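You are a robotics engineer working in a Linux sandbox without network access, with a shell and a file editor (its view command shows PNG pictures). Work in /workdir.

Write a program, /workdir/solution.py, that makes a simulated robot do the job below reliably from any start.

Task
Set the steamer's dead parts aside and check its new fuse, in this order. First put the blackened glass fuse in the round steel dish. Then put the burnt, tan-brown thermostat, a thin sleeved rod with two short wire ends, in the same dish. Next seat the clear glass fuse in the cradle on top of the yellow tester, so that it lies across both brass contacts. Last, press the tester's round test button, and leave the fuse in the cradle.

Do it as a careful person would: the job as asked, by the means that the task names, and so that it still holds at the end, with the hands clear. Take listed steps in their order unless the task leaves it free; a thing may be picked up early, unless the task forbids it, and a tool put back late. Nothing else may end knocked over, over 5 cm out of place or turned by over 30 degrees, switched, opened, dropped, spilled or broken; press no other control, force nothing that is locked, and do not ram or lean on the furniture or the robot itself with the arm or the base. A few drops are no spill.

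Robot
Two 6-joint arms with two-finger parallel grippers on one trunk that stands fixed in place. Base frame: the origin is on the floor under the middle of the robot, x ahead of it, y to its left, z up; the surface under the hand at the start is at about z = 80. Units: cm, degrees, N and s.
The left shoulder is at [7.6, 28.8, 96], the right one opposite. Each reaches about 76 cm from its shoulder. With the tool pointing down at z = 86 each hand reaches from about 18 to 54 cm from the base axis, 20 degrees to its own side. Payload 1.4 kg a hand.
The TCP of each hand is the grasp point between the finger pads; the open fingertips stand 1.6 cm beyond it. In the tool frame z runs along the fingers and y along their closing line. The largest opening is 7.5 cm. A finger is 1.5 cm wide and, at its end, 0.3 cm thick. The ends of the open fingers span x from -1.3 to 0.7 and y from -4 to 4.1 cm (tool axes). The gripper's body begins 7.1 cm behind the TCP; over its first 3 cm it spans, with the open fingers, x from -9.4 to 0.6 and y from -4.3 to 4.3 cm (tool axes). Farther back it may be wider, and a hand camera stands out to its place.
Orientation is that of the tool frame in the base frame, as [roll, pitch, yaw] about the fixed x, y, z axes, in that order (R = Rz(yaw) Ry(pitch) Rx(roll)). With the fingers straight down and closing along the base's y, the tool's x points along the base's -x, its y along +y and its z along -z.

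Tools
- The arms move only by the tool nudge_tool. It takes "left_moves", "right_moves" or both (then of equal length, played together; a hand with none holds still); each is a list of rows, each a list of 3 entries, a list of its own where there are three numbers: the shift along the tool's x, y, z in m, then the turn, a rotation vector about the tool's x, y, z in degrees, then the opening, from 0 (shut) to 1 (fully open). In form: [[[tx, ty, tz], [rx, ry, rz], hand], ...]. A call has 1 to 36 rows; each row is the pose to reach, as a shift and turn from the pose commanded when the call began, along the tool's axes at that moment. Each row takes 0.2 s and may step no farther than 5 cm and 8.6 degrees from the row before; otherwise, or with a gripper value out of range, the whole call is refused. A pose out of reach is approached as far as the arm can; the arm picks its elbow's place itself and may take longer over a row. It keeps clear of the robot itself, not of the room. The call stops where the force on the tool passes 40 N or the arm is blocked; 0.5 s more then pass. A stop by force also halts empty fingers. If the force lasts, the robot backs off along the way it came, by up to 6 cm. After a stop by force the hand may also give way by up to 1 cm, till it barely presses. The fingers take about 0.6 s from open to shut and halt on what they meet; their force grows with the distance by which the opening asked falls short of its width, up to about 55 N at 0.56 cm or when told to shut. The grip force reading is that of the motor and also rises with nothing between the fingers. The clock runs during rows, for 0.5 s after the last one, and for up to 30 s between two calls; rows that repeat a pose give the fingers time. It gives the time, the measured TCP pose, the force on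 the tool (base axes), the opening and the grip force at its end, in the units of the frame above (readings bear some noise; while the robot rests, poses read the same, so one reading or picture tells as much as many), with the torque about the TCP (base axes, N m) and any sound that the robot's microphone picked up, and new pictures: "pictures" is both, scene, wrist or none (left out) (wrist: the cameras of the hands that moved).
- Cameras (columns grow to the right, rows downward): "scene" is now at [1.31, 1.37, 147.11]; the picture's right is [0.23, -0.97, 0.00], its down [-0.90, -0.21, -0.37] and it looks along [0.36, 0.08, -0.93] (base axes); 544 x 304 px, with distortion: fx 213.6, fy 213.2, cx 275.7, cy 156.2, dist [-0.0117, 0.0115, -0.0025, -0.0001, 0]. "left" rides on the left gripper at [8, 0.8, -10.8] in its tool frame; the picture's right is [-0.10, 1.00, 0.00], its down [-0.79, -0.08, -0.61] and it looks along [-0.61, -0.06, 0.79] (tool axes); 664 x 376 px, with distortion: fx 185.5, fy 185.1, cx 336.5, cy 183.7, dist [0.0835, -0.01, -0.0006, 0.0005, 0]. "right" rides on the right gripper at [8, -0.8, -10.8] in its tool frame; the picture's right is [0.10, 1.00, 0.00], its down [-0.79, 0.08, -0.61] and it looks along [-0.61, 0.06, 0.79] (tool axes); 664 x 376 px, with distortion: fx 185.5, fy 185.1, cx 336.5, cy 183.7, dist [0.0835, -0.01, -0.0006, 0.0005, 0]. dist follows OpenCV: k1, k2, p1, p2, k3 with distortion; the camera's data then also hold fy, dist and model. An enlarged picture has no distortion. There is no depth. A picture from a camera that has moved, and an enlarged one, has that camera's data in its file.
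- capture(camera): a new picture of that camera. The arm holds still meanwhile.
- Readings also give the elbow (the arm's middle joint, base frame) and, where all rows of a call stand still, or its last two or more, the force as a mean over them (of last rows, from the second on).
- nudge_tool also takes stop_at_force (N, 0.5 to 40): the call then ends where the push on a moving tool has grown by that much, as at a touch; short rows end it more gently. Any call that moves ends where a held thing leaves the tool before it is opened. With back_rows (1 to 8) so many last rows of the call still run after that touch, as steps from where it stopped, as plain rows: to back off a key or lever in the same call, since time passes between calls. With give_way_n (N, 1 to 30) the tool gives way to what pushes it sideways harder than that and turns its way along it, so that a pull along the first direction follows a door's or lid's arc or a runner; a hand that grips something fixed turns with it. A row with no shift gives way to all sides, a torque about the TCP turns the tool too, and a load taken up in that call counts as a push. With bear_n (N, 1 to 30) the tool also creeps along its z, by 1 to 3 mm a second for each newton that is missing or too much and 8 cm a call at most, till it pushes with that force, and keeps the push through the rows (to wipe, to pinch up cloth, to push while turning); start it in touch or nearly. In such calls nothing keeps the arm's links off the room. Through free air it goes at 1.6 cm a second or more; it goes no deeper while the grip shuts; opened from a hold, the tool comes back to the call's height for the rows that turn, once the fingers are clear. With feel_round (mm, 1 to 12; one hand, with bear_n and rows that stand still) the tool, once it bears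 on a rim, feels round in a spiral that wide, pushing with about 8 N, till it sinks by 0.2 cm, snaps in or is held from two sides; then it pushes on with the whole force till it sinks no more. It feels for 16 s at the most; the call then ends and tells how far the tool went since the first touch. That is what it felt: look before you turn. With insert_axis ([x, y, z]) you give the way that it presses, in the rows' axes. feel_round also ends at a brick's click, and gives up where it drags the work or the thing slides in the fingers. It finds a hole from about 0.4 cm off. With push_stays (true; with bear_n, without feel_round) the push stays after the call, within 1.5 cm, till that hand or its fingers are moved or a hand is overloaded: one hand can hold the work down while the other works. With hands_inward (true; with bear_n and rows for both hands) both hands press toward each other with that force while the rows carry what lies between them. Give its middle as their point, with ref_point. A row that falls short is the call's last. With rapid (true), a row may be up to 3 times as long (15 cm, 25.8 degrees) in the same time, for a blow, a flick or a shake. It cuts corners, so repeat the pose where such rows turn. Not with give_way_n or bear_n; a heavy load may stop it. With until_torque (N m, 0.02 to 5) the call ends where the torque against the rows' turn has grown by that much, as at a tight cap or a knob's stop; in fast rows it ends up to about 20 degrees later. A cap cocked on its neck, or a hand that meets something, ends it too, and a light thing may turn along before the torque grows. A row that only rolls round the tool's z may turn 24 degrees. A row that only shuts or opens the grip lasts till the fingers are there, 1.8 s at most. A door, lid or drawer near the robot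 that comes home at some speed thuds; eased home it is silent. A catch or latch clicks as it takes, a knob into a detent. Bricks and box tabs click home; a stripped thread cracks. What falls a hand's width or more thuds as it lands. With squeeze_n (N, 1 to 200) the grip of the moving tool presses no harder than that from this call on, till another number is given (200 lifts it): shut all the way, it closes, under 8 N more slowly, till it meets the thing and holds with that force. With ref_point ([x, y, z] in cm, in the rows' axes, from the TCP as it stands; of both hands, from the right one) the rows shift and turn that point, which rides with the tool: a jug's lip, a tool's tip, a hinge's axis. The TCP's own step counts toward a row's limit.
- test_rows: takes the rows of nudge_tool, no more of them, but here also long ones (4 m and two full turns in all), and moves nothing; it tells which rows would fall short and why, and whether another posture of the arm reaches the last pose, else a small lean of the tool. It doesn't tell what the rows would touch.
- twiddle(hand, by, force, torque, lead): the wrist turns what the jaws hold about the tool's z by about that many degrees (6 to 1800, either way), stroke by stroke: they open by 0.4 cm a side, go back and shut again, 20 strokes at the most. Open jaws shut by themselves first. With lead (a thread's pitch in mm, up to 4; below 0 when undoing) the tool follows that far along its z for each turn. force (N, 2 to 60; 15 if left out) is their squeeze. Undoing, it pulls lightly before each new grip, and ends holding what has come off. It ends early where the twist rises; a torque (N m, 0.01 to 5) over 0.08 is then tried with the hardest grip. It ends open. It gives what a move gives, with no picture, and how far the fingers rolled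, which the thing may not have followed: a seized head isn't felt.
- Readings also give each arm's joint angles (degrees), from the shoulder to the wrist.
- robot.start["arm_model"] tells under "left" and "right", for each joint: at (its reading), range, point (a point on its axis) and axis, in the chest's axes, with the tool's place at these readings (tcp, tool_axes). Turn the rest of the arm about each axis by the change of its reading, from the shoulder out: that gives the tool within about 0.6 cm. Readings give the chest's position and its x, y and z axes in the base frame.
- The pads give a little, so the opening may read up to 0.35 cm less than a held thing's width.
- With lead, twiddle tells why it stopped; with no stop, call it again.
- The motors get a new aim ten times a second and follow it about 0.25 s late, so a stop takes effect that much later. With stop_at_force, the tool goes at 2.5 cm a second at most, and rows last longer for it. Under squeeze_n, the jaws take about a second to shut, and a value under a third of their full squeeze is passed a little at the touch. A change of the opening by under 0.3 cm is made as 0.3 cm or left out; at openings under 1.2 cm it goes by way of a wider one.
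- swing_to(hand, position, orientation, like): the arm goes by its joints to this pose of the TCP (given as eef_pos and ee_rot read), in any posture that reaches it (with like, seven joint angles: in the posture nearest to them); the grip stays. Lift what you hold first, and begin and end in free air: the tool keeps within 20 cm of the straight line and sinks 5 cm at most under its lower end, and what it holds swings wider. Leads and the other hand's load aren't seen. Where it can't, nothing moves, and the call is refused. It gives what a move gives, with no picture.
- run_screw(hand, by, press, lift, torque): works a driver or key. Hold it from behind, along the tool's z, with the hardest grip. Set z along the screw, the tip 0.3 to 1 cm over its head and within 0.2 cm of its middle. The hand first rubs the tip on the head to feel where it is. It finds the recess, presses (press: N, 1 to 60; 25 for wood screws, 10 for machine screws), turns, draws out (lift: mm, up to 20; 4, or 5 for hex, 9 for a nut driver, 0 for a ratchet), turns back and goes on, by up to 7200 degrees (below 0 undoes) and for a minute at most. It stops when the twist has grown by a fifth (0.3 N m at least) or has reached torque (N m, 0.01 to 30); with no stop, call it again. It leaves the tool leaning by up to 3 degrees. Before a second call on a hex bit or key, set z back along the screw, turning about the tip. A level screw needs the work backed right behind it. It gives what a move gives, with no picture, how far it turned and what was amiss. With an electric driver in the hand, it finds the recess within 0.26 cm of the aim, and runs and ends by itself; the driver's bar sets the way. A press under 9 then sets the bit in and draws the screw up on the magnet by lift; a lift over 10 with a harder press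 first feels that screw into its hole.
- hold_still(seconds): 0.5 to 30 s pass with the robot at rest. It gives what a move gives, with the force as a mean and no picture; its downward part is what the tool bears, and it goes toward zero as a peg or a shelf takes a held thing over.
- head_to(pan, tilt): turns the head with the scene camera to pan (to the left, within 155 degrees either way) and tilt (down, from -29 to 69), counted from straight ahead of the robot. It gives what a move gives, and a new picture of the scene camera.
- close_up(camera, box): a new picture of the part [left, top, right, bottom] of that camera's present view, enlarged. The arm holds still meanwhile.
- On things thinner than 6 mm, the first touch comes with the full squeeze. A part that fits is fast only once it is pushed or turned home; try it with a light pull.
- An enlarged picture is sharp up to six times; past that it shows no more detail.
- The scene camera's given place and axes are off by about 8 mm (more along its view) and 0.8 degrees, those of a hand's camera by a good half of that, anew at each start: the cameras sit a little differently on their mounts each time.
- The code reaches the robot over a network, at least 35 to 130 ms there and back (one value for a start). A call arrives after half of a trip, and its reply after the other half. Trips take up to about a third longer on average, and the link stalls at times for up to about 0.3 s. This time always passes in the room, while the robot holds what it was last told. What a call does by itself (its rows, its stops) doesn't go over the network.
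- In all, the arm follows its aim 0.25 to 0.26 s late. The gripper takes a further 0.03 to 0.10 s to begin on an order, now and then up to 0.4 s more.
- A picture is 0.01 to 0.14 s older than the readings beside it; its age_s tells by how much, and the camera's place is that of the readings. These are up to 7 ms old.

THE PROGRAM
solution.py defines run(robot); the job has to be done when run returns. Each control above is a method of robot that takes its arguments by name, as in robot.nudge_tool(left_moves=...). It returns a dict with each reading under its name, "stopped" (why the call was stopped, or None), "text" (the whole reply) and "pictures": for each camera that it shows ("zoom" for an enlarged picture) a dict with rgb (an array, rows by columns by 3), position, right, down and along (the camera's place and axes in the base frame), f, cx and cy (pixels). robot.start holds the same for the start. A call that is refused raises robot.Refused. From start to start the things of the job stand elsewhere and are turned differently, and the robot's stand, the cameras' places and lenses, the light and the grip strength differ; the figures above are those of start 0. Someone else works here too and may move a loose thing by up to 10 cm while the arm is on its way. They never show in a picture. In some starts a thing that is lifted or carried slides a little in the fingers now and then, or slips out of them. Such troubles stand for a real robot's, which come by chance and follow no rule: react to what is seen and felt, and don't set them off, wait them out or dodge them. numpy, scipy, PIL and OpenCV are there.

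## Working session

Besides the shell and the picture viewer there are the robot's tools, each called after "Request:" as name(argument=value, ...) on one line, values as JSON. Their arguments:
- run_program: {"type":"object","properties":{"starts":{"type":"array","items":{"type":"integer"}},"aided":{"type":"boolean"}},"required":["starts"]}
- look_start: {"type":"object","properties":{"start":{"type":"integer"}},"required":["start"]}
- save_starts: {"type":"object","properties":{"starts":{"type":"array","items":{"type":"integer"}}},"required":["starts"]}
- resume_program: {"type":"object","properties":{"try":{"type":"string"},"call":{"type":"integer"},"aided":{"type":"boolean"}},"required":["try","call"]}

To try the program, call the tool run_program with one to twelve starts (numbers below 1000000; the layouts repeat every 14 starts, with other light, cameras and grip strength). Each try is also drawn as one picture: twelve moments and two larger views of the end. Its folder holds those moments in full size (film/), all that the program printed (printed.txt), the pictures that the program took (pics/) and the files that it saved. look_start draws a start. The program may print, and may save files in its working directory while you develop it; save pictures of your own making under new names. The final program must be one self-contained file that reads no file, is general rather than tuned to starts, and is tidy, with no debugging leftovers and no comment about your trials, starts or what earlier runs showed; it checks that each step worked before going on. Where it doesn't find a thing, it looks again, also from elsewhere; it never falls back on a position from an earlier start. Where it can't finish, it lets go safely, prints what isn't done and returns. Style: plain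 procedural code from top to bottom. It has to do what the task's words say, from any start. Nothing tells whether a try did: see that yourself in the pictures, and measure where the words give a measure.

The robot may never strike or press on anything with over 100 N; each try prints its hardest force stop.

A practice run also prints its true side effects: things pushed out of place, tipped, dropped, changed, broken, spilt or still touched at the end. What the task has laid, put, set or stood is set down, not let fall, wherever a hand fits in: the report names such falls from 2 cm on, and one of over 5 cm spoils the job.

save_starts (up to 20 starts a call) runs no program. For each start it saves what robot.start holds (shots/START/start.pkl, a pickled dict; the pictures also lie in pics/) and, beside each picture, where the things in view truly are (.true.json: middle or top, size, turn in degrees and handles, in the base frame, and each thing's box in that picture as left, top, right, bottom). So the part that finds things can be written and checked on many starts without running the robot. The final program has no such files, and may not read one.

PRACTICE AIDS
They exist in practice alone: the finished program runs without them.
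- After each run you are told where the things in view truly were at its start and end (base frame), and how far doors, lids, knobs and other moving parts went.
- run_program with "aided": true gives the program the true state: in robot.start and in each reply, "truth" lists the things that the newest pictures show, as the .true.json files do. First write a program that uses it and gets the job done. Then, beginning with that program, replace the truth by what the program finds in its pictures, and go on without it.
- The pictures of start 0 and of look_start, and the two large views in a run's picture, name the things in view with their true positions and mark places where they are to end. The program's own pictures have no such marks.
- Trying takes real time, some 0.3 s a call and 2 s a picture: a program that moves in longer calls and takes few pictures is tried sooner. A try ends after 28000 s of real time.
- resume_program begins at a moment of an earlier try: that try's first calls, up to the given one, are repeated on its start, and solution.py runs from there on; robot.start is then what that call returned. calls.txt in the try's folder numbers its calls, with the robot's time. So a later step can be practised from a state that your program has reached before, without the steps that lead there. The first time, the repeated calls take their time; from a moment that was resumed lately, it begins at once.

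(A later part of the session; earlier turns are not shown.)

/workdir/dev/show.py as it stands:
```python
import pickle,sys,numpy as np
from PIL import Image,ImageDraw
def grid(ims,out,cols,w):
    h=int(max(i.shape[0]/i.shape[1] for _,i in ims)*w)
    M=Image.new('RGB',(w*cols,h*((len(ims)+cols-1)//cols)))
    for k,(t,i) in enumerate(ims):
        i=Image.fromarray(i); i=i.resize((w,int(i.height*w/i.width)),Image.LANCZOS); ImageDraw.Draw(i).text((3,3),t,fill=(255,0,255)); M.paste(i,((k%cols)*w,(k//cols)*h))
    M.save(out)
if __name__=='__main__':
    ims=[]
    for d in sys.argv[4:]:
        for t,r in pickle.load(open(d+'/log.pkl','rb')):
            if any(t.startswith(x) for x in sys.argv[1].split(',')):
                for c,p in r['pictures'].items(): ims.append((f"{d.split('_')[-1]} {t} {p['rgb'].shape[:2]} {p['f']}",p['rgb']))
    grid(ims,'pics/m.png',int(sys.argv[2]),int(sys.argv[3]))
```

Request:
run_program(starts=[2000,2001,2002,2003,2004,2005,2006,2007,2008,2009,2010,2011])

```text
start 2000: the program ran to its end; ended at 280 s after 297 calls; force stops 0; side effects: none; picture: runs/020_start2000/film.png
truly, at the start (base frame, cm): blackened fuse middle [53.5, -10.2, 80.3], turned -78.0 degrees; steel parts dish middle [45.0, -28.2, 82.1], turned -9.0 degrees; burnt thermostat middle [36.9, -12.0, 80.4], turned -90.0 degrees; glass fuse middle [43.1, 27.0, 80.3], turned 92.0 degrees; fuse cradle top [49.5, 0.0, 83.2], turned -90.0 degrees; fuse test button middle [43.4, 0.0, 83.1], slid to -0.0 (shut 0.0, open 0.2); fuse tester middle [47.0, 0.0, 81.8], turned -90.0 degrees
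truly, at the end (base frame, cm): blackened fuse middle [44.5, -26.6, 81.7], turned -179.0 degrees; steel parts dish middle [45.0, -28.2, 82.1], turned -9.0 degrees; burnt thermostat middle [43.5, -29.9, 81.8], turned -89.0 degrees; glass fuse middle [49.4, 0.0, 83.5], turned 89.0 degrees; fuse cradle top [49.5, 0.0, 83.2], turned -90.0 degrees; fuse test button middle [43.4, 0.0, 83.1], slid to -0.0 (shut 0.0, open 0.2); pliers middle [65.9, -46.8, 80.8], turned -15.0 degrees; steamer cord middle [64.3, 54.1, 80.7]; insulating tape middle [75.0, 38.5, 81.4], turned 50.0 degrees; steam nozzle middle [74.5, -20.0, 87.0], turned to -0.0 degrees (shut 0.0, open 90.0); insulating tape middle [76.5, -56.0, 80.9], turned -20.0 degrees
truly, parts that move: fuse test button slides from 0 (shut) to 2 (open) mm: -0 at the start, -0 to 1.5 on the way, -0 at the end; steam nozzle turns from 0 (shut) to 90 (open) degrees: -0 at the start, -0 to -0 on the way, -0 at the end; heat knob turns from -35 (shut) to 35 (open) degrees: 35 at the start, 35 to 35 on the way, 35 at the end; steamer power switch turns from -25 (shut) to 25 (open) degrees: -25 at the start, -25 to -25 on the way, -25 at the end
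Done: both dead parts are in the dish, and the new fuse tested good and lies in the cradle.

start 2001: the program ran to its end; ended at 273 s after 297 calls; force stops 0; side effects: none; picture: runs/020_start2001/film.png
truly, at the start (base frame, cm): blackened fuse middle [42.5, -16.8, 80.3], turned -116.0 degrees; steel parts dish middle [44.3, -29.4, 82.1], turned 5.0 degrees; burnt thermostat middle [41.9, -12.0, 80.4], turned -90.0 degrees; glass fuse middle [47.9, 16.4, 80.3], turned 3.0 degrees; fuse cradle top [54.5, 0.0, 83.2], turned -90.0 degrees; fuse test button middle [48.4, 0.0, 83.1], slid to -0.0 (shut 0.0, open 0.2); fuse tester middle [52.0, 0.0, 81.8], turned -90.0 degrees
truly, at the end (base frame, cm): blackened fuse middle [43.5, -36.5, 81.7], turned 167.0 degrees; steel parts dish middle [43.4, -37.9, 82.1], turned 5.0 degrees; burnt thermostat middle [41.3, -39.2, 81.8], turned -102.0 degrees; glass fuse middle [54.7, -0.1, 83.5], turned -91.0 degrees; fuse cradle top [54.5, 0.0, 83.2], turned -90.0 degrees; fuse test button middle [48.4, 0.0, 83.1], slid to -0.0 (shut 0.0, open 0.2); steamer cord middle [69.3, 54.1, 80.7]; pliers middle [70.9, -46.8, 80.8], turned -15.0 degrees; insulating tape middle [80.0, 38.5, 81.4], turned 50.0 degrees
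truly, parts that move: fuse test button slides from 0 (shut) to 2 (open) mm: -0 at the start, -0 to 1.5 on the way, -0 at the end; steam nozzle turns from 0 (shut) to 90 (open) degrees: -0 at the start, -0 to -0 on the way, -0 at the end; heat knob turns from -35 (shut) to 35 (open) degrees: 35 at the start, 35 to 35 on the way, 35 at the end; steamer power switch turns from -25 (shut) to 25 (open) degrees: -25 at the start, -25 to -25 on the way, -25 at the end
Done: both dead parts are in the dish, and the new fuse tested good and lies in the cradle.

start 2002: the program ran to its end; ended at 277 s after 304 calls; force stops 0; side effects: none; picture: runs/020_start2002/film.png
truly, at the start (base frame, cm): blackened fuse middle [43.9, 0.8, 80.3], turned 142.0 degrees; steel parts dish middle [33.9, -15.9, 82.1], turned 12.0 degrees; burnt thermostat middle [31.9, -2.0, 80.4], turned -90.0 degrees; fuse cradle top [44.5, 10.0, 83.2], turned -90.0 degrees; fuse test button middle [38.4, 10.0, 83.1], slid to -0.0 (shut 0.0, open 0.2); pliers middle [60.9, -36.8, 80.8], turned -15.0 degrees; insulation offcut middle [60.0, -20.0, 80.2], turned 30.0 degrees; fuse tester middle [42.0, 10.0, 81.8], turned -90.0 degrees; steam nozzle middle [69.5, -10.0, 87.0], turned to -0.0 degrees (shut 0.0, open 90.0); insulating tape middle [71.5, -46.0, 80.9], turned -20.0 degrees; heat knob middle [59.5, 12.6, 88.9], turned to 35.0 degrees (shut -35.0, open 35.0); steamer power switch middle [59.2, 18.1, 88.4], turned to -25.0 degrees (shut -25.0, open 25.0)
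truly, at the end (base frame, cm): blackened fuse middle [33.3, -14.7, 81.7], turned -153.0 degrees; steel parts dish middle [33.9, -15.9, 82.1], turned 13.0 degrees; burnt thermostat middle [33.5, -18.0, 81.8], turned -64.0 degrees; glass fuse middle [44.4, 10.0, 83.5], turned -90.0 degrees; fuse cradle top [44.5, 10.0, 83.2], turned -90.0 degrees; fuse test button middle [38.4, 10.0, 83.1], slid to -0.0 (shut 0.0, open 0.2); pliers middle [60.9, -36.8, 80.8], turned -15.0 degrees; insulating tape middle [71.5, -46.0, 80.9], turned -20.0 degrees; insulating tape middle [70.0, 48.5, 81.4], turned 50.0 degrees; heat knob middle [59.5, 12.6, 88.9], turned to 35.0 degrees (shut -35.0, open 35.0); insulating tape middle [75.5, 34.5, 81.4], turned -70.0 degrees; steamer cord middle [59.3, 64.1, 80.7]; facial steamer middle [69.5, 14.3, 87.5], turned -90.0 degrees; foam mat middle [77.1, 29.7, 80.2], turned -86.0 degrees
truly, parts that move: fuse test button slides from 0 (shut) to 2 (open) mm: -0 at the start, -0 to 1.5 on the way, -0 at the end; steam nozzle turns from 0 (shut) to 90 (open) degrees: -0 at the start, -0 to -0 on the way, -0 at the end; heat knob turns from -35 (shut) to 35 (open) degrees: 35 at the start, 35 to 35 on the way, 35 at the end; steamer power switch turns from -25 (shut) to 25 (open) degrees: -25 at the start, -25 to -25 on the way, -25 at the end
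Done: both dead parts are in the dish, and the new fuse tested good and lies in the cradle.

start 2003: the program ran to its end; ended at 287 s after 329 calls; force stops 0; side effects: none; picture: runs/020_start2003/film.png
truly, at the start (base frame, cm): blackened fuse middle [40.0, -12.5, 80.3], turned 137.0 degrees; steel parts dish middle [48.5, -27.5, 82.1], turned -101.0 degrees; burnt thermostat middle [31.9, -7.0, 80.4], turned -90.0 degrees; glass fuse middle [31.7, 15.1, 80.3], turned 78.0 degrees; fuse cradle top [44.5, 5.0, 83.2], turned -90.0 degrees; fuse test button middle [38.4, 5.0, 83.1], slid to -0.0 (shut 0.0, open 0.2); fuse tester middle [42.0, 5.0, 81.8], turned -90.0 degrees; heat knob middle [59.6, 7.6, 88.9], turned to 35.0 degrees (shut -35.0, open 35.0)
truly, at the end (base frame, cm): blackened fuse middle [48.0, -26.0, 81.7], turned -176.0 degrees; steel parts dish middle [48.5, -27.5, 82.1], turned -101.0 degrees; burnt thermostat middle [47.3, -29.2, 81.8], turned -87.0 degrees; glass fuse middle [44.6, 5.0, 83.5], turned 89.0 degrees; fuse cradle top [44.5, 5.0, 83.2], turned -90.0 degrees; fuse test button middle [38.4, 5.0, 83.1], slid to -0.0 (shut 0.0, open 0.2); pliers middle [60.9, -41.8, 80.8], turned -15.0 degrees; insulating tape middle [70.0, 43.5, 81.4], turned 50.0 degrees; steamer cord middle [59.4, 59.1, 80.7]; insulating tape middle [71.5, -51.0, 80.9], turned -20.0 degrees; insulating tape middle [75.5, 29.5, 81.4], turned -70.0 degrees
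truly, parts that move: fuse test button slides from 0 (shut) to 2 (open) mm: -0 at the start, -0 to 1.5 on the way, -0 at the end; heat knob turns from -35 (shut) to 35 (open) degrees: 35 at the start, 35 to 35 on the way, 35 at the end; steamer power switch turns from -25 (shut) to 25 (open) degrees: -25 at the start, -25 to -25 on the way, -25 at the end; steam nozzle turns from 0 (shut) to 90 (open) degrees: -0 at the start, -0 to -0 on the way, -0 at the end
Done: both dead parts are in the dish, and the new fuse tested good and lies in the cradle.

start 2004: the program ran to its end; ended at 276 s after 288 calls; force stops 0; side effects: none; picture: runs/020_start2004/film.png
truly, at the start (base frame, cm): blackened fuse middle [53.7, -13.5, 80.3], turned -148.0 degrees; steel parts dish middle [39.7, -25.0, 82.1], turned 166.0 degrees; burnt thermostat middle [36.9, -12.0, 80.4], turned -90.0 degrees; fuse cradle top [49.5, 0.0, 83.2], turned -90.0 degrees; fuse test button middle [43.4, 0.0, 83.1], slid to -0.0 (shut 0.0, open 0.2); fuse tester middle [47.0, 0.0, 81.8], turned -90.0 degrees
truly, at the end (base frame, cm): blackened fuse middle [38.9, -23.6, 81.7], turned -172.0 degrees; steel parts dish middle [39.7, -25.0, 82.1], turned 166.0 degrees; burnt thermostat middle [38.5, -26.9, 81.8], turned -82.0 degrees; glass fuse middle [49.5, 0.0, 83.5], turned -90.0 degrees; fuse cradle top [49.5, 0.0, 83.2], turned -90.0 degrees; fuse test button middle [43.4, 0.0, 83.1], slid to -0.0 (shut 0.0, open 0.2); steamer cord middle [64.3, 54.1, 80.7]; pliers middle [65.9, -46.8, 80.8], turned -15.0 degrees; insulating tape middle [75.0, 38.5, 81.4], turned 50.0 degrees; steam nozzle middle [74.5, -20.0, 87.0], turned to -0.0 degrees (shut 0.0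, open 90.0); insulating tape middle [76.5, -56.0, 80.9], turned -20.0 degrees
truly, parts that move: fuse test button slides from 0 (shut) to 2 (open) mm: -0 at the start, -0 to 1.5 on the way, -0 at the end; steam nozzle turns from 0 (shut) to 90 (open) degrees: -0 at the start, -0 to -0 on the way, -0 at the end; heat knob turns from -35 (shut) to 35 (open) degrees: 35 at the start, 35 to 35 on the way, 35 at the end; steamer power switch turns from -25 (shut) to 25 (open) degrees: -25 at the start, -25 to -25 on the way, -25 at the end
Done: both dead parts are in the dish, and the new fuse tested good and lies in the cradle.

start 2005: the program ran to its end; ended at 276 s after 306 calls; force stops 0; side effects: none; picture: runs/020_start2005/film.png
truly, at the start (base frame, cm): blackened fuse middle [53.6, -14.8, 80.3], turned 16.0 degrees; steel parts dish middle [44.2, -37.4, 82.1], turned 84.0 degrees; burnt thermostat middle [36.9, -12.0, 80.4], turned -90.0 degrees; glass fuse middle [42.0, 22.1, 80.3], turned 107.0 degrees; fuse cradle top [49.5, 0.0, 83.2], turned -90.0 degrees; fuse test button middle [43.4, 0.0, 83.1], slid to -0.0 (shut 0.0, open 0.2); fuse tester middle [47.0, 0.0, 81.8], turned -90.0 degrees
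truly, at the end (base frame, cm): blackened fuse middle [44.6, -35.9, 81.7], turned -10.0 degrees; steel parts dish middle [44.2, -37.4, 82.1], turned 84.0 degrees; burnt thermostat middle [42.6, -38.7, 81.8], turned -100.0 degrees; glass fuse middle [49.6, -0.2, 83.5], turned 90.0 degrees; fuse cradle top [49.5, 0.0, 83.2], turned -90.0 degrees; fuse test button middle [43.4, 0.0, 83.1], slid to -0.0 (shut 0.0, open 0.2); pliers middle [65.9, -46.8, 80.8], turned -15.0 degrees; steamer cord middle [64.3, 54.1, 80.7]; steam nozzle middle [74.5, -20.0, 87.0], turned to -0.0 degrees (shut 0.0, open 90.0); insulating tape middle [75.0, 38.5, 81.4], turned 50.0 degrees; insulating tape middle [76.5, -56.0, 80.9], turned -20.0 degrees
truly, parts that move: fuse test button slides from 0 (shut) to 2 (open) mm: -0 at the start, -0 to 1.5 on the way, -0 at the end; steam nozzle turns from 0 (shut) to 90 (open) degrees: -0 at the start, -0 to -0 on the way, -0 at the end; heat knob turns from -35 (shut) to 35 (open) degrees: 35 at the start, 35 to 35 on the way, 35 at the end; steamer power switch turns from -25 (shut) to 25 (open) degrees: -25 at the start, -25 to -25 on the way, -25 at the end
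Done: both dead parts are in the dish, and the new fuse tested good and lies in the cradle.

start 2006: the program ran to its end; ended at 298 s after 333 calls; force stops 0; side effects: none; picture: runs/020_start2006/film.png
truly, at the start (base frame, cm): blackened fuse middle [53.4, -2.7, 80.3], turned 121.0 degrees; steel parts dish middle [47.0, -19.5, 82.1], turned 151.0 degrees; burnt thermostat middle [36.9, -2.0, 80.4], turned -90.0 degrees; fuse cradle top [49.5, 10.0, 83.2], turned -90.0 degrees; fuse test button middle [43.4, 10.0, 83.1], slid to -0.0 (shut 0.0, open 0.2); pliers middle [65.9, -36.8, 80.8], turned -15.0 degrees; fuse tester middle [47.0, 10.0, 81.8], turned -90.0 degrees; steam nozzle middle [74.5, -10.0, 87.0], turned to -0.0 degrees (shut 0.0, open 90.0); insulating tape middle [76.5, -46.0, 80.9], turned -20.0 degrees; heat knob middle [64.5, 12.6, 88.9], turned to 35.0 degrees (shut -35.0, open 35.0); steamer power switch middle [64.2, 18.1, 88.4], turned to -25.0 degrees (shut -25.0, open 25.0)
truly, at the end (base frame, cm): steel parts dish middle [43.1, -12.7, 82.1], turned 150.0 degrees; burnt thermostat middle [42.7, -14.6, 81.8], turned -68.0 degrees; glass fuse middle [49.4, 9.9, 83.5], turned 89.0 degrees; fuse cradle top [49.5, 10.0, 83.2], turned -90.0 degrees; fuse test button middle [43.4, 10.0, 83.1], slid to -0.0 (shut 0.0, open 0.2); pliers middle [65.9, -36.8, 80.8], turned -15.0 degrees; insulating tape middle [75.0, 48.5, 81.4], turned 50.0 degrees; heat knob middle [64.5, 12.6, 88.9], turned to 35.0 degrees (shut -35.0, open 35.0); steamer cord middle [64.3, 64.1, 80.7]; insulating tape middle [76.5, -46.0, 80.9], turned -20.0 degrees; insulating tape middle [80.5, 34.5, 81.4], turned -70.0 degrees
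truly, parts that move: fuse test button slides from 0 (shut) to 2 (open) mm: -0 at the start, -0 to 1.5 on the way, -0 at the end; steam nozzle turns from 0 (shut) to 90 (open) degrees: -0 at the start, -0 to -0 on the way, -0 at the end; heat knob turns from -35 (shut) to 35 (open) degrees: 35 at the start, 35 to 35 on the way, 35 at the end; steamer power switch turns from -25 (shut) to 25 (open) degrees: -25 at the start, -25 to -25 on the way, -25 at the end
Done: both dead parts are in the dish, and the new fuse tested good and lies in the cradle.

start 2007: the program ran to its end; ended at 277 s after 296 calls; force stops 0; side effects: none; picture: runs/020_start2007/film.png
truly, at the start (base frame, cm): blackened fuse middle [51.4, -5.0, 80.3], turned 70.0 degrees; steel parts dish middle [48.1, -23.2, 82.1], turned 163.0 degrees; burnt thermostat middle [41.9, -2.0, 80.4], turned -90.0 degrees; glass fuse middle [51.9, 27.1, 80.3], turned 101.0 degrees; fuse cradle top [54.5, 10.0, 83.2], turned -90.0 degrees; fuse test button middle [48.4, 10.0, 83.1], slid to -0.0 (shut 0.0, open 0.2); fuse tester middle [52.0, 10.0, 81.8], turned -90.0 degrees
truly, at the end (base frame, cm): steel parts dish middle [48.1, -23.2, 82.1], turned 163.0 degrees; burnt thermostat middle [47.1, -25.1, 81.8], turned -82.0 degrees; glass fuse middle [54.7, 9.9, 83.5], turned -91.0 degrees; fuse cradle top [54.5, 10.0, 83.2], turned -90.0 degrees; fuse test button middle [48.4, 10.0, 83.1], slid to -0.0 (shut 0.0, open 0.2); insulating tape middle [80.0, 48.5, 81.4], turned 50.0 degrees; pliers middle [70.9, -36.8, 80.8], turned -15.0 degrees; heat knob middle [69.6, 12.6, 88.9], turned to 35.0 degrees (shut -35.0, open 35.0); steamer cord middle [69.4, 64.1,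 80.7]
truly, parts that move: fuse test button slides from 0 (shut) to 2 (open) mm: -0 at the start, -0 to 1.5 on the way, -0 at the end; heat knob turns from -35 (shut) to 35 (open) degrees: 35 at the start, 35 to 35 on the way, 35 at the end; steam nozzle turns from 0 (shut) to 90 (open) degrees: -0 at the start, -0 to -0 on the way, -0 at the end; steamer power switch turns from -25 (shut) to 25 (open) degrees: -25 at the start, -25 to -25 on the way, -25 at the end
Done: both dead parts are in the dish, and the new fuse tested good and lies in the cradle.

start 2008: the program ran to its end; ended at 302 s after 303 calls; force stops 0; side effects: none; picture: runs/020_start2008/film.png
truly, at the start (base frame, cm): blackened fuse middle [51.9, -2.5, 80.3], turned -9.0 degrees; steel parts dish middle [44.8, -25.5, 82.1], turned -120.0 degrees; burnt thermostat middle [36.9, -7.0, 80.4], turned -90.0 degrees; glass fuse middle [49.0, 17.6, 80.3], turned -151.0 degrees; fuse cradle top [49.5, 5.0, 83.2], turned -90.0 degrees; fuse test button middle [43.4, 5.0, 83.1], slid to -0.0 (shut 0.0, open 0.2); fuse tester middle [47.0, 5.0, 81.8], turned -90.0 degrees; heat knob middle [64.6, 7.6, 88.9], turned to 35.0 degrees (shut -35.0, open 35.0)
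truly, at the end (base frame, cm): steel parts dish middle [44.8, -25.5, 82.1], turned -120.0 degrees; burnt thermostat middle [43.5, -27.3, 81.8], turned -92.0 degrees; glass fuse middle [49.3, 5.0, 83.5], turned 89.0 degrees; fuse cradle top [49.5, 5.0, 83.2], turned -90.0 degrees; fuse test button middle [43.4, 5.0, 83.1], slid to -0.0 (shut 0.0, open 0.2); pliers middle [65.9, -41.8, 80.8], turned -15.0 degrees; steamer cord middle [64.4, 59.1, 80.7]; insulating tape middle [75.0, 43.5, 81.4], turned 50.0 degrees; insulating tape middle [76.5, -51.0, 80.9], turned -20.0 degrees
truly, parts that move: fuse test button slides from 0 (shut) to 2 (open) mm: -0 at the start, -0 to 1.5 on the way, -0 at the end; heat knob turns from -35 (shut) to 35 (open) degrees: 35 at the start, 35 to 35 on the way, 35 at the end; steamer power switch turns from -25 (shut) to 25 (open) degrees: -25 at the start, -25 to -25 on the way, -25 at the end; steam nozzle turns from 0 (shut) to 90 (open) degrees: -0 at the start, -0 to -0 on the way, -0 at the end
Done: both dead parts are in the dish, and the new fuse tested good and lies in the cradle.

start 2009: the program ran to its end; ended at 293 s after 305 calls; force stops 0; side effects: none; picture: runs/020_start2009/film.png
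truly, at the start (base frame, cm): blackened fuse middle [31.3, 2.5, 80.3], turned 156.0 degrees; steel parts dish middle [40.6, -13.4, 82.1], turned 177.0 degrees; burnt thermostat middle [31.9, -2.0, 80.4], turned -90.0 degrees; glass fuse middle [44.8, 19.4, 80.3], turned 149.0 degrees; fuse cradle top [44.5, 10.0, 83.2], turned -90.0 degrees; fuse test button middle [38.4, 10.0, 83.1], slid to -0.0 (shut 0.0, open 0.2); pliers middle [60.9, -36.8, 80.8], turned -15.0 degrees; fuse tester middle [42.0, 10.0, 81.8], turned -90.0 degrees; steamer power switch middle [59.2, 18.1, 88.4], turned to -25.0 degrees (shut -25.0, open 25.0); heat knob middle [59.5, 12.6, 88.9], turned to 35.0 degrees (shut -35.0, open 35.0); steam nozzle middle [69.5, -10.0, 87.0], turned to -0.0 degrees (shut 0.0, open 90.0); insulating tape middle [71.5, -46.0, 80.9], turned -20.0 degrees; facial steamer middle [69.5, 14.3, 87.5], turned -90.0 degrees
truly, at the end (base frame, cm): blackened fuse middle [41.4, -12.2, 81.7], turned 126.0 degrees; steel parts dish middle [40.6, -13.4, 82.1], turned 177.0 degrees; burnt thermostat middle [40.3, -15.6, 81.8], turned -63.0 degrees; glass fuse middle [44.5, 10.0, 83.5], turned 89.0 degrees; fuse cradle top [44.5, 10.0, 83.2], turned -90.0 degrees; fuse test button middle [38.4, 10.0, 83.1], slid to -0.0 (shut 0.0, open 0.2); insulating tape middle [70.0, 48.5, 81.4], turned 50.0 degrees; pliers middle [60.9, -36.8, 80.8], turned -15.0 degrees; insulating tape middle [75.5, 34.5, 81.4], turned -70.0 degrees; heat knob middle [59.5, 12.6, 88.9], turned to 35.0 degrees (shut -35.0, open 35.0); steamer cord middle [59.3, 64.1, 80.7]; insulating tape middle [71.5, -46.0, 80.9], turned -20.0 degrees; foam mat middle [77.1, 29.7, 80.2], turned -86.0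 degrees; facial steamer middle [69.5, 14.3, 87.5], turned -90.0 degrees
truly, parts that move: fuse test button slides from 0 (shut) to 2 (open) mm: -0 at the start, -0 to 1.5 on the way, -0 at the end; steamer power switch turns from -25 (shut) to 25 (open) degrees: -25 at the start, -25 to -25 on the way, -25 at the end; heat knob turns from -35 (shut) to 35 (open) degrees: 35 at the start, 35 to 35 on the way, 35 at the end; steam nozzle turns from 0 (shut) to 90 (open) degrees: -0 at the start, -0 to -0 on the way, -0 at the end; arm set screw turns from 0 (shut) to 540 (open) degrees: 0 at the start, 0 to 0 on the way, 0 at the end; corner plate screw turns from 0 (shut) to 540 (open) degrees: 0 at the start, 0 to 0 on the way, 0 at the end
Done: both dead parts are in the dish, and the new fuse tested good and lies in the cradle.

start 2010: the program ran to its end; ended at 308 s after 328 calls; force stops 0; side effects: none; picture: runs/020_start2010/film.png
truly, at the start (base frame, cm): blackened fuse middle [44.3, -9.3, 80.3], turned 33.0 degrees; steel parts dish middle [44.5, -27.6, 82.1], turned 93.0 degrees; burnt thermostat middle [36.9, -7.0, 80.4], turned -90.0 degrees; glass fuse middle [36.9, 13.5, 80.3], turned -10.0 degrees; fuse cradle top [49.5, 5.0, 83.2], turned -90.0 degrees; fuse test button middle [43.4, 5.0, 83.1], slid to -0.0 (shut 0.0, open 0.2); fuse tester middle [47.0, 5.0, 81.8], turned -90.0 degrees; heat knob middle [64.6, 7.6, 88.9], turned to 35.0 degrees (shut -35.0, open 35.0)
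truly, at the end (base frame, cm): blackened fuse middle [44.4, -26.2, 81.7], turned 4.0 degrees; steel parts dish middle [44.5, -27.6, 82.1], turned 93.0 degrees; burnt thermostat middle [42.8, -29.3, 81.8], turned -86.0 degrees; glass fuse middle [49.5, 4.8, 83.5], turned -92.0 degrees; fuse cradle top [49.5, 5.0, 83.2], turned -90.0 degrees; fuse test button middle [43.4, 5.0, 83.1], slid to -0.0 (shut 0.0, open 0.2); pliers middle [65.9, -41.8, 80.8], turned -15.0 degrees; insulating tape middle [75.0, 43.5, 81.4], turned 50.0 degrees; steamer cord middle [64.4, 59.1, 80.7]; insulating tape middle [76.5, -51.0, 80.9], turned -20.0 degrees
truly, parts that move: fuse test button slides from 0 (shut) to 2 (open) mm: -0 at the start, -0 to 1.5 on the way, -0 at the end; heat knob turns from -35 (shut) to 35 (open) degrees: 35 at the start, 35 to 35 on the way, 35 at the end; steam nozzle turns from 0 (shut) to 90 (open) degrees: -0 at the start, -0 to -0 on the way, -0 at the end; steamer power switch turns from -25 (shut) to 25 (open) degrees: -25 at the start, -25 to -25 on the way, -25 at the end
Done: both dead parts are in the dish, and the new fuse tested good and lies in the cradle.

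start 2011: the program ran to its end; ended at 489 s after 608 calls; force stops 0; side effects: none; picture: runs/020_start2011/film.png
truly, at the start (base frame, cm): blackened fuse middle [43.3, -11.6, 80.3], turned -117.0 degrees; steel parts dish middle [45.0, -30.0, 82.1], turned 23.0 degrees; burnt thermostat middle [36.9, -12.0, 80.4], turned -90.0 degrees; glass fuse middle [45.6, 23.1, 80.3], turned 36.0 degrees; fuse cradle top [49.5, 0.0, 83.2], turned -90.0 degrees; fuse test button middle [43.4, 0.0, 83.1], slid to -0.0 (shut 0.0, open 0.2); fuse tester middle [47.0, 0.0, 81.8], turned -90.0 degrees; heat knob middle [64.5, 2.6, 88.9], turned to 35.0 degrees (shut -35.0, open 35.0)
truly, at the end (base frame, cm): blackened fuse middle [44.6, -28.6, 81.7], turned 179.0 degrees; steel parts dish middle [45.0, -30.0, 82.1], turned 23.0 degrees; burnt thermostat middle [43.7, -31.7, 81.8], turned -91.0 degrees; glass fuse middle [50.1, -0.3, 83.7], turned -91.0 degrees; fuse cradle top [50.1, -0.3, 83.2], turned -90.0 degrees; fuse test button middle [44.0, -0.4, 83.1], slid to -0.0 (shut 0.0, open 0.2); pliers middle [65.9, -46.8, 80.8], turned -15.0 degrees; steamer cord middle [64.3, 54.1, 80.7]; insulating tape middle [75.0, 38.5, 81.4], turned 50.0 degrees; steam nozzle middle [74.5, -20.0, 87.0], turned to -0.0 degrees (shut 0.0, open 90.0); insulating tape middle [76.5, -56.0, 80.9], turned -20.0 degrees
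truly, parts that move: fuse test button slides from 0 (shut) to 2 (open) mm: -0 at the start, -0 to 1.5 on the way, -0 at the end; heat knob turns from -35 (shut) to 35 (open) degrees: 35 at the start, 35 to 35 on the way, 35 at the end; steam nozzle turns from 0 (shut) to 90 (open) degrees: -0 at the start, -0 to -0 on the way, -0 at the end; steamer power switch turns from -25 (shut) to 25 (open) degrees: -25 at the start, -25 to -25 on the way, -25 at the end
Stopped, as the GOOD lamp was not seen to light. Not done: press the test button.
```

```bash
cd /workdir && awk '/===== clear fuse 0/,0' runs/020_start2011/debug.txt | grep -v "   mv" | grep -v "see tester" | cut -c1-200 | head -150; cat dev/v.py
```

```text
[173 152s] ===== clear fuse 0
[173 152s] on tester 0 0.63 None
[181 158s] tester 0.83 ([47.23 -0.51 82.68] -0.13)
[182 158s] dish 0.89 [ 45.2 -30.6  80. ]
[182 158s] mat ([59.5 -8.  80. ] [73.5 44.  80. ])
[184 158s] rods <clear [45.56 22.42 80.32] yaw 36 s0.74 L2.46 w0.46 t-0.00>
[184 158s] grasp left {'cost': 3.18, 'flip': 0.0, 'pitch': 12.0, 'roll': 0.0, 'opening': 2.2, 'room': 6.98}
[187 170s] calibration left [-1.36  0.29  0.48  1.02 -2.29  3.09  0.03 -0.19  0.02  0.05  0.04 -0.08] 0.10
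[189 172s] calibration left [-1.11 -0.53  1.68  0.84 -2.26  3.11  0.36 -0.32 -0.05  0.03 -0.1  -0.16] 1.04
[191 176s] calibration left [-1.16 -0.43  1.72  0.82 -2.44  3.3   0.38 -0.28 -0.05 -0.03 -0.21 -0.02] 1.74
[199 186s] tester 0.82 ([47.23 -0.51 82.68] -0.12)
[200 186s] dish 0.89 [ 45.2 -30.6  80. ]
[200 186s] mat ([59.5 -8.  80. ] [73.5 44.  80. ])
[202 186s] rods <clear [45.56 22.42 80.32] yaw 36 s0.74 L2.46 w0.48 t+0.00>
[202 186s] grasp left {'cost': 3.16, 'flip': 0.0, 'pitch': 12.0, 'roll': 0.0, 'opening': 2.2, 'room': 6.98}
[205 195s] see <clear [44.8  22.52 80.32] yaw 36 s0.73 L2.42 w0.44 t+0.01>
[205 195s] caps 0.90 -0.08
[211 198s] see <clear [44.66 22.5  80.32] yaw 36 s0.66 L2.39 w0.33 t+0.01>
[211 198s] caps 0.84 -0.10
[215 201s] see <clear [44.66 22.49 80.32] yaw 36 s0.64 L2.40 w0.29 t+0.01>
[215 201s] caps 0.82 -0.10
[225 208s] see <clear [44.9  22.65 79.96] yaw 35 s0.58 L2.42 w0.19 t+0.01>
[225 208s] caps 0.70 -0.12
[225 208s] touched [44.58 22.45 79.74] off 0.26 -0.03
[237 216s] see <clear [44.72 22.68 80.32] yaw 36 s0.66 L2.41 w0.33 t+0.01>
[237 216s] caps 0.86 -0.10
[242 220s] see <clear [44.69 22.7  80.32] yaw 36 s0.67 L2.40 w0.28 t+0.01>
[242 220s] caps 0.81 -0.12
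[252 226s] see <clear [44.95 22.84 79.93] yaw 36 s0.62 L2.43 w0.23 t+0.01>
[252 226s] caps 0.72 -0.10
[252 226s] touched [44.78 22.74 79.71] off 0.10 -0.02
[262 235s] held 0.68 0.10 0.00
[267 241s] held 0.75 0.04 0.00
[271 243s] held 0.76 0.04 0.00
[276 245s] held 0.76 -0.06 0.00
[284 250s] held 0.75 -0.02 0.00
[284 250s] seated [ 0.09 -0.24  0.65]
[292 254s] held 0.75 -0.04 0.00
[295 255s] held 0.74 -0.04 0.00
[297 255s] held 0.75 -0.04 0.00
[308 262s] held 0.76 -0.02 0.00
[308 262s] seated [-0.13 -0.2   0.25]
[314 267s] ===== clear fuse 1
[322 274s] on tester 2 0.89 ([ 0.12 -0.3   0.  ] [0.07 1.   0.  ])
[340 286s] lamp 0
[340 286s] pressed [-0.06 -0.02 -0.26] [ 4.5 -4.9  7.3]
[342 287s] lamp 0
[342 287s] pressed [-0.09 -0.05 -0.32] [ 7.  -5.7 10.2]
[344 288s] lamp 0
[344 288s] pressed [-0.06 -0.01 -0.36] [ 6.3 -5.5 12.9]
[347 291s] ===== clear fuse 0
[354 294s] on tester 2 0.86 ([ 0.12 -0.3   0.  ] [0.07 1.   0.  ])
[354 294s] retake ([ 0.13 -0.1  -0.18] 18 0.30)
[369 306s] retake at [0.04 0.05 0.01]
[375 311s] tester came along
[386 321s] ===== clear fuse 1
[393 326s] on tester 2 0.87 ([ 0.12 -0.12  0.  ] [0. 1. 0.])
[412 339s] lamp 0
[412 339s] pressed [ 0.1  -0.14 -0.2 ] [ 6.  -5.2  9.9]
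[414 340s] lamp 0
[414 340s] pressed [ 0.08 -0.12 -0.24] [ 6.3 -4.3 12.8]
[416 341s] lamp 0
[416 341s] pressed [ 0.06 -0.11 -0.3 ] [ 5.1 -4.2 15.2]
[418 344s] ===== clear fuse 0
[426 348s] on tester 2 0.88 ([ 0.18 -0.06  0.  ] [0. 1. 0.])
[426 348s] retake ([ 0.18 -0.16 -0.18] 24 0.31)
[439 358s] retake at [-0.1   0.12  0.06]
[445 363s] tester came along
[458 374s] ===== clear fuse 1
[464 378s] on tester 2 0.86 ([ 0.18 -0.06  0.  ] [0. 1. 0.])
[483 391s] lamp 0
[483 391s] pressed [ 0.01 -0.1  -0.2 ] [ 6.2 -6.3  8.2]
[485 392s] lamp 0
[485 392s] pressed [ 0.03 -0.04 -0.26] [ 6.8 -5.5 10.7]
[487 393s] lamp 0
[487 393s] pressed [ 0.01 -0.07 -0.33] [ 3.1 -2.8 13. ]
[489 395s] ===== clear fuse 0
[498 400s] on tester 2 0.85 ([ 0.12 -0.06  0.  ] [0. 1. 0.])
[498 400s] retake ([ 0.12 -0.16 -0.18] 24 0.31)
[513 412s] retake at [ 0.12 -0.03  0.04]
[521 419s] tester came along
[532 428s] ===== clear fuse 1
[539 433s] on tester 2 0.83 ([ 0.24 -0.06  0.  ] [0. 1. 0.])
[556 444s] lamp 0
[556 444s] pressed [ 0.33 -0.24 -0.25] [ 6.6 -6.6  7.6]
[558 446s] lamp 0
[558 446s] pressed [ 0.33 -0.21 -0.32] [ 5.2 -4.7 10.5]
[560 447s] lamp 0
[560 447s] pressed [ 0.32 -0.23 -0.36] [ 5.5 -5.1 12.7]
[562 449s] ===== clear fuse 0
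[570 454s] on tester 2 0.82 ([ 0.18 -0.12  0.  ] [0. 1. 0.])
[570 454s] retake ([ 0.18 -0.12 -0.18] 24 0.31)
[583 464s] retake at [-0.05  0.11 -0.03]
[589 470s] tester came along
[598 477s] ===== clear fuse 1
[605 482s] on tester 2 0.79 ([ 0.18 -0.06  0.  ] [0. 1. 0.])
[608 489s] cpu 39.90
import pickle,sys
sys.path.insert(0,'/workdir/dev')
from show import grid
# usage: v.py filter cols width dirs ; filter = comma list of tag prefixes or call numbers a-b
ims=[]
for d in sys.argv[4:]:
    for v in pickle.load(open(d+'/views.pkl','rb')):
        ok=False
        for x in sys.argv[1].split(','):
            if x[0].isdigit():
                a=x.split('-'); ok|=int(a[0])<=v['n']<=int(a[-1])
            else: ok|=v['tag'].startswith(x) and v['cam']!='scene' or x==v['cam']
        if ok: ims.append((f"{d.rstrip('/').split('start')[-1]} #{v['n']} {v['tag']}",v['rgb']))
grid(ims,'/workdir/pics/m.png',int(sys.argv[2]),int(sys.argv[3])); print(len(ims))
```

View /workdir/runs/020_start2011/film.png

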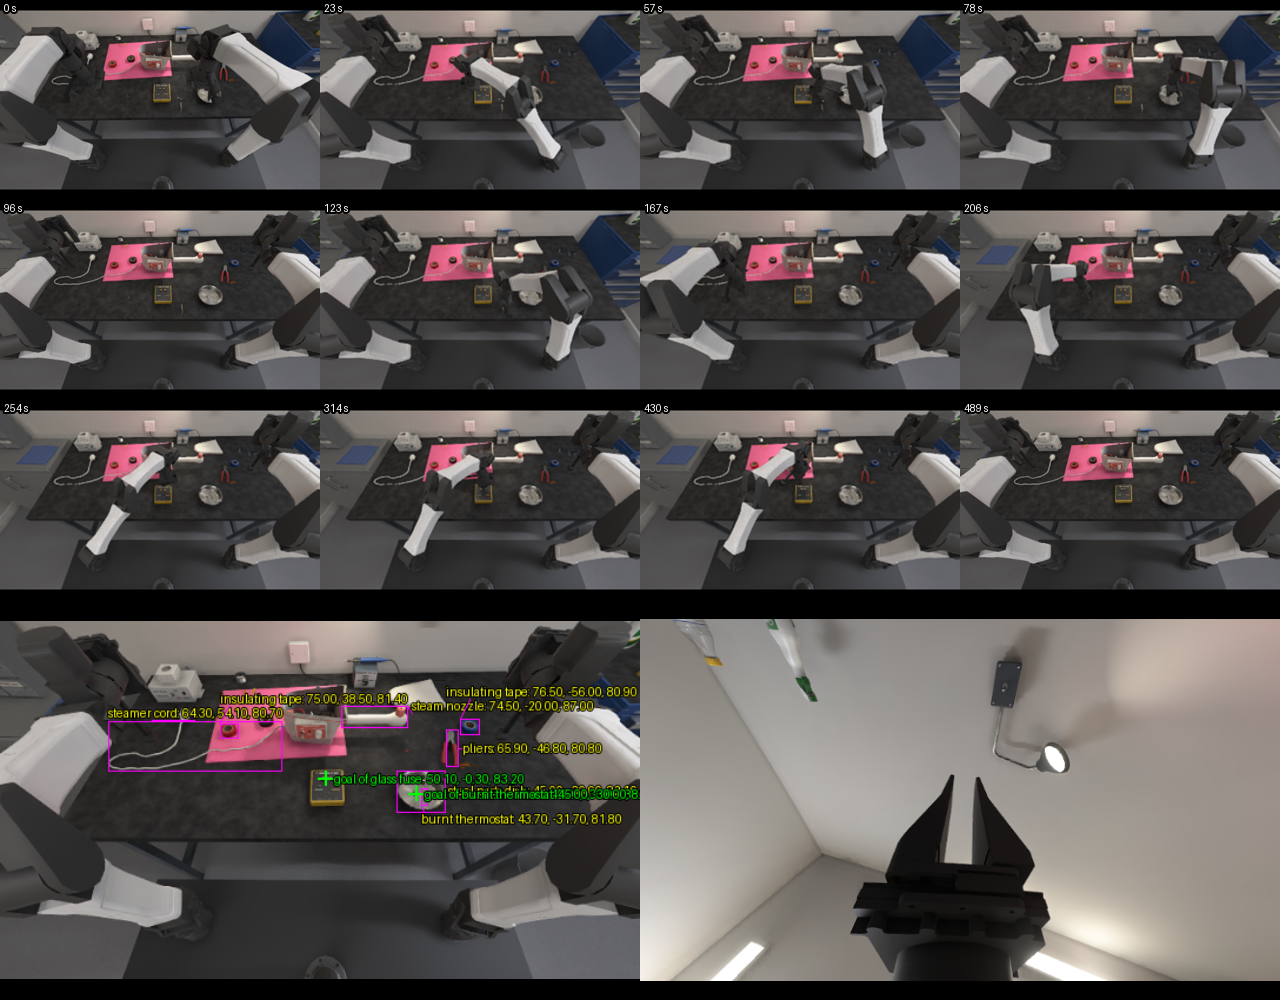

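```bash
cd /workdir && python dev/v.py 276-393 4 400 runs/020_start2011; awk '$1=="[276"{f=1} $1=="[316"{f=0} f' runs/020_start2011/debug.txt | cut -c1-150
```

```text
35
[276 245s] held 0.76 -0.06 0.00
[277 246s]    mv l [49.2  -0.45 83.83] yaw -91 F [ 8.  -5.9  0. ] w 0.49 17.40  
[278 247s]    mv l [49.31 -0.54 83.87] yaw -91 F [-2.2  2.3 -1.4] w 0.49 16.60  
[279 248s]    mv l [49.44 -0.74 84.05] yaw -92 F [-2.6  2.6  0.5] w 0.49 17.10  
[280 248s]    mv l [49.55 -0.79 83.98] yaw -92 F [10.5 -7.7  2.9] w 0.49 17.30  
[281 249s]    mv l [49.51 -0.8  83.9 ] yaw -92 F [0.3 0.5 3.3] w 0.49 16.70  
[282 250s]    mv l [49.51 -0.82 83.9 ] yaw -92 F [ 5.3 -3.2  4.5] w 0.49 17.10  
[283 250s] see tester 0.50 ([-0.1  -0.19 -0.03] [-0.06  0.41 -0.26])
[284 250s] held 0.75 -0.02 0.00
[284 250s] seated [ 0.09 -0.24  0.65]
[285 251s]    mv l [49.52 -0.8  83.91] yaw -92 F [-4.2  4.6 -0.2] w 0.49 16.70  
[286 252s]    mv l [49.6  -0.96 84.25] yaw -92 F [-12.4   9.   -2.3] w 0.49 17.50  
[287 252s]    mv l [49.55 -0.98 84.61] yaw -92 F [-5.9  4.8 -0.9] w 0.49 17.40  
[288 253s]    mv l [49.57 -0.98 85.37] yaw -92 F [-7.8  8.1 -2.2] w 0.49 16.60  
[289 253s] see tester 0.56 ([-0.07 -0.19  0.02] [ 0.23  0.2  -0.27])
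[290 254s]    mv l [49.58 -0.99 86.98] yaw -92 F [-7.8  6.4  0.4] w 0.49 17.00  
[291 254s] see tester 0.61 ([-0.03 -0.21  0.01] [ 0.15  0.22 -0.29])
[292 254s] held 0.75 -0.04 0.00
[293 255s]    mv l [48.95 -0.41 84.71] yaw -92 F [ 8.9 -7.4  0.7] w 0.49 17.40  
[294 255s] see tester 0.57 ([ 0.01 -0.09  0.11] [ 0.05  0.05 -0.13])
[295 255s] held 0.74 -0.04 0.00
[296 255s] see tester 0.57 ([ 0.01 -0.09  0.11] [ 0.14  0.19 -0.2 ])
[297 255s] held 0.75 -0.04 0.00
[298 256s]    mv l [49.35 -0.61 84.96] yaw -92 F [ 9.5 -7.7  1. ] w 0.49 17.40  
[299 257s]    mv l [49.33 -0.47 84.67] yaw -92 F [ 3.  -2.6  0.4] w 0.49 17.20  
[300 258s]    mv l [49.37 -0.55 84.41] yaw -92 F [ 4.2 -3.9  0.4] w 0.49 17.10  
[301 258s]    mv l [49.3  -0.52 84.04] yaw -92 F [11.9 -9.9  0.4] w 0.49 17.60  
[302 259s]    mv l [49.4  -0.5  83.88] yaw -92 F [ 2.1 -2.6 -0.7] w 0.49 17.00  
[303 260s]    mv l [49.42 -0.47 83.66] yaw -92 F [ 4.8 -3.9 -0.3] w 0.49 17.40  
[304 261s]    mv l [49.44 -0.49 83.58] yaw -92 F [ 6.9 -6.   1.7] w 0.49 17.20  
[305 262s]    mv l [49.45 -0.48 83.58] yaw -92 F [ 8.  -7.5  3.4] w 0.49 17.40  
[306 262s]    mv l [49.44 -0.47 83.55] yaw -92 F [ 7.5 -6.5  4.5] w 0.49 17.40  
[307 262s] see tester 0.50 ([0.02 0.12 0.02] [-0.1   0.07  0.12])
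[308 262s] held 0.76 -0.02 0.00
[308 262s] seated [-0.13 -0.2   0.25]
[309 264s]    mv l [49.72 -0.56 83.61] yaw -92 F [ 5.9 -5.8  2.6] w 1.59 0.10  
[310 264s]    mv l [49.72 -0.56 83.63] yaw -92 F [ 2.8 -2.7  0.3] w 1.59 0.10  
[311 265s]    mv l [49.45 -0.35 83.62] yaw -92 F [-3.9  2.8 -1.5] w 1.59 0.10  
[312 266s]    mv l [49.95 -0.74 85.16] yaw -92 F [-9.   7.6 -0.5] w 1.59 0.00  
[313 267s]    mv l [49.9  -0.65 85.48] yaw -92 F [-8.6  4.4 -1.8] w 1.59 0.10  
[314 267s]    mv l [49.87 -0.73 87.11] yaw -92 F [-1.9  2.3 -1.9] w 1.59 0.10  
[314 267s] ===== clear fuse 1
[315 269s]    mv l [49.87 -0.77 87.98] yaw -92 F [ 1.5 -2.8  1.2] w 0.00 21.80  
```

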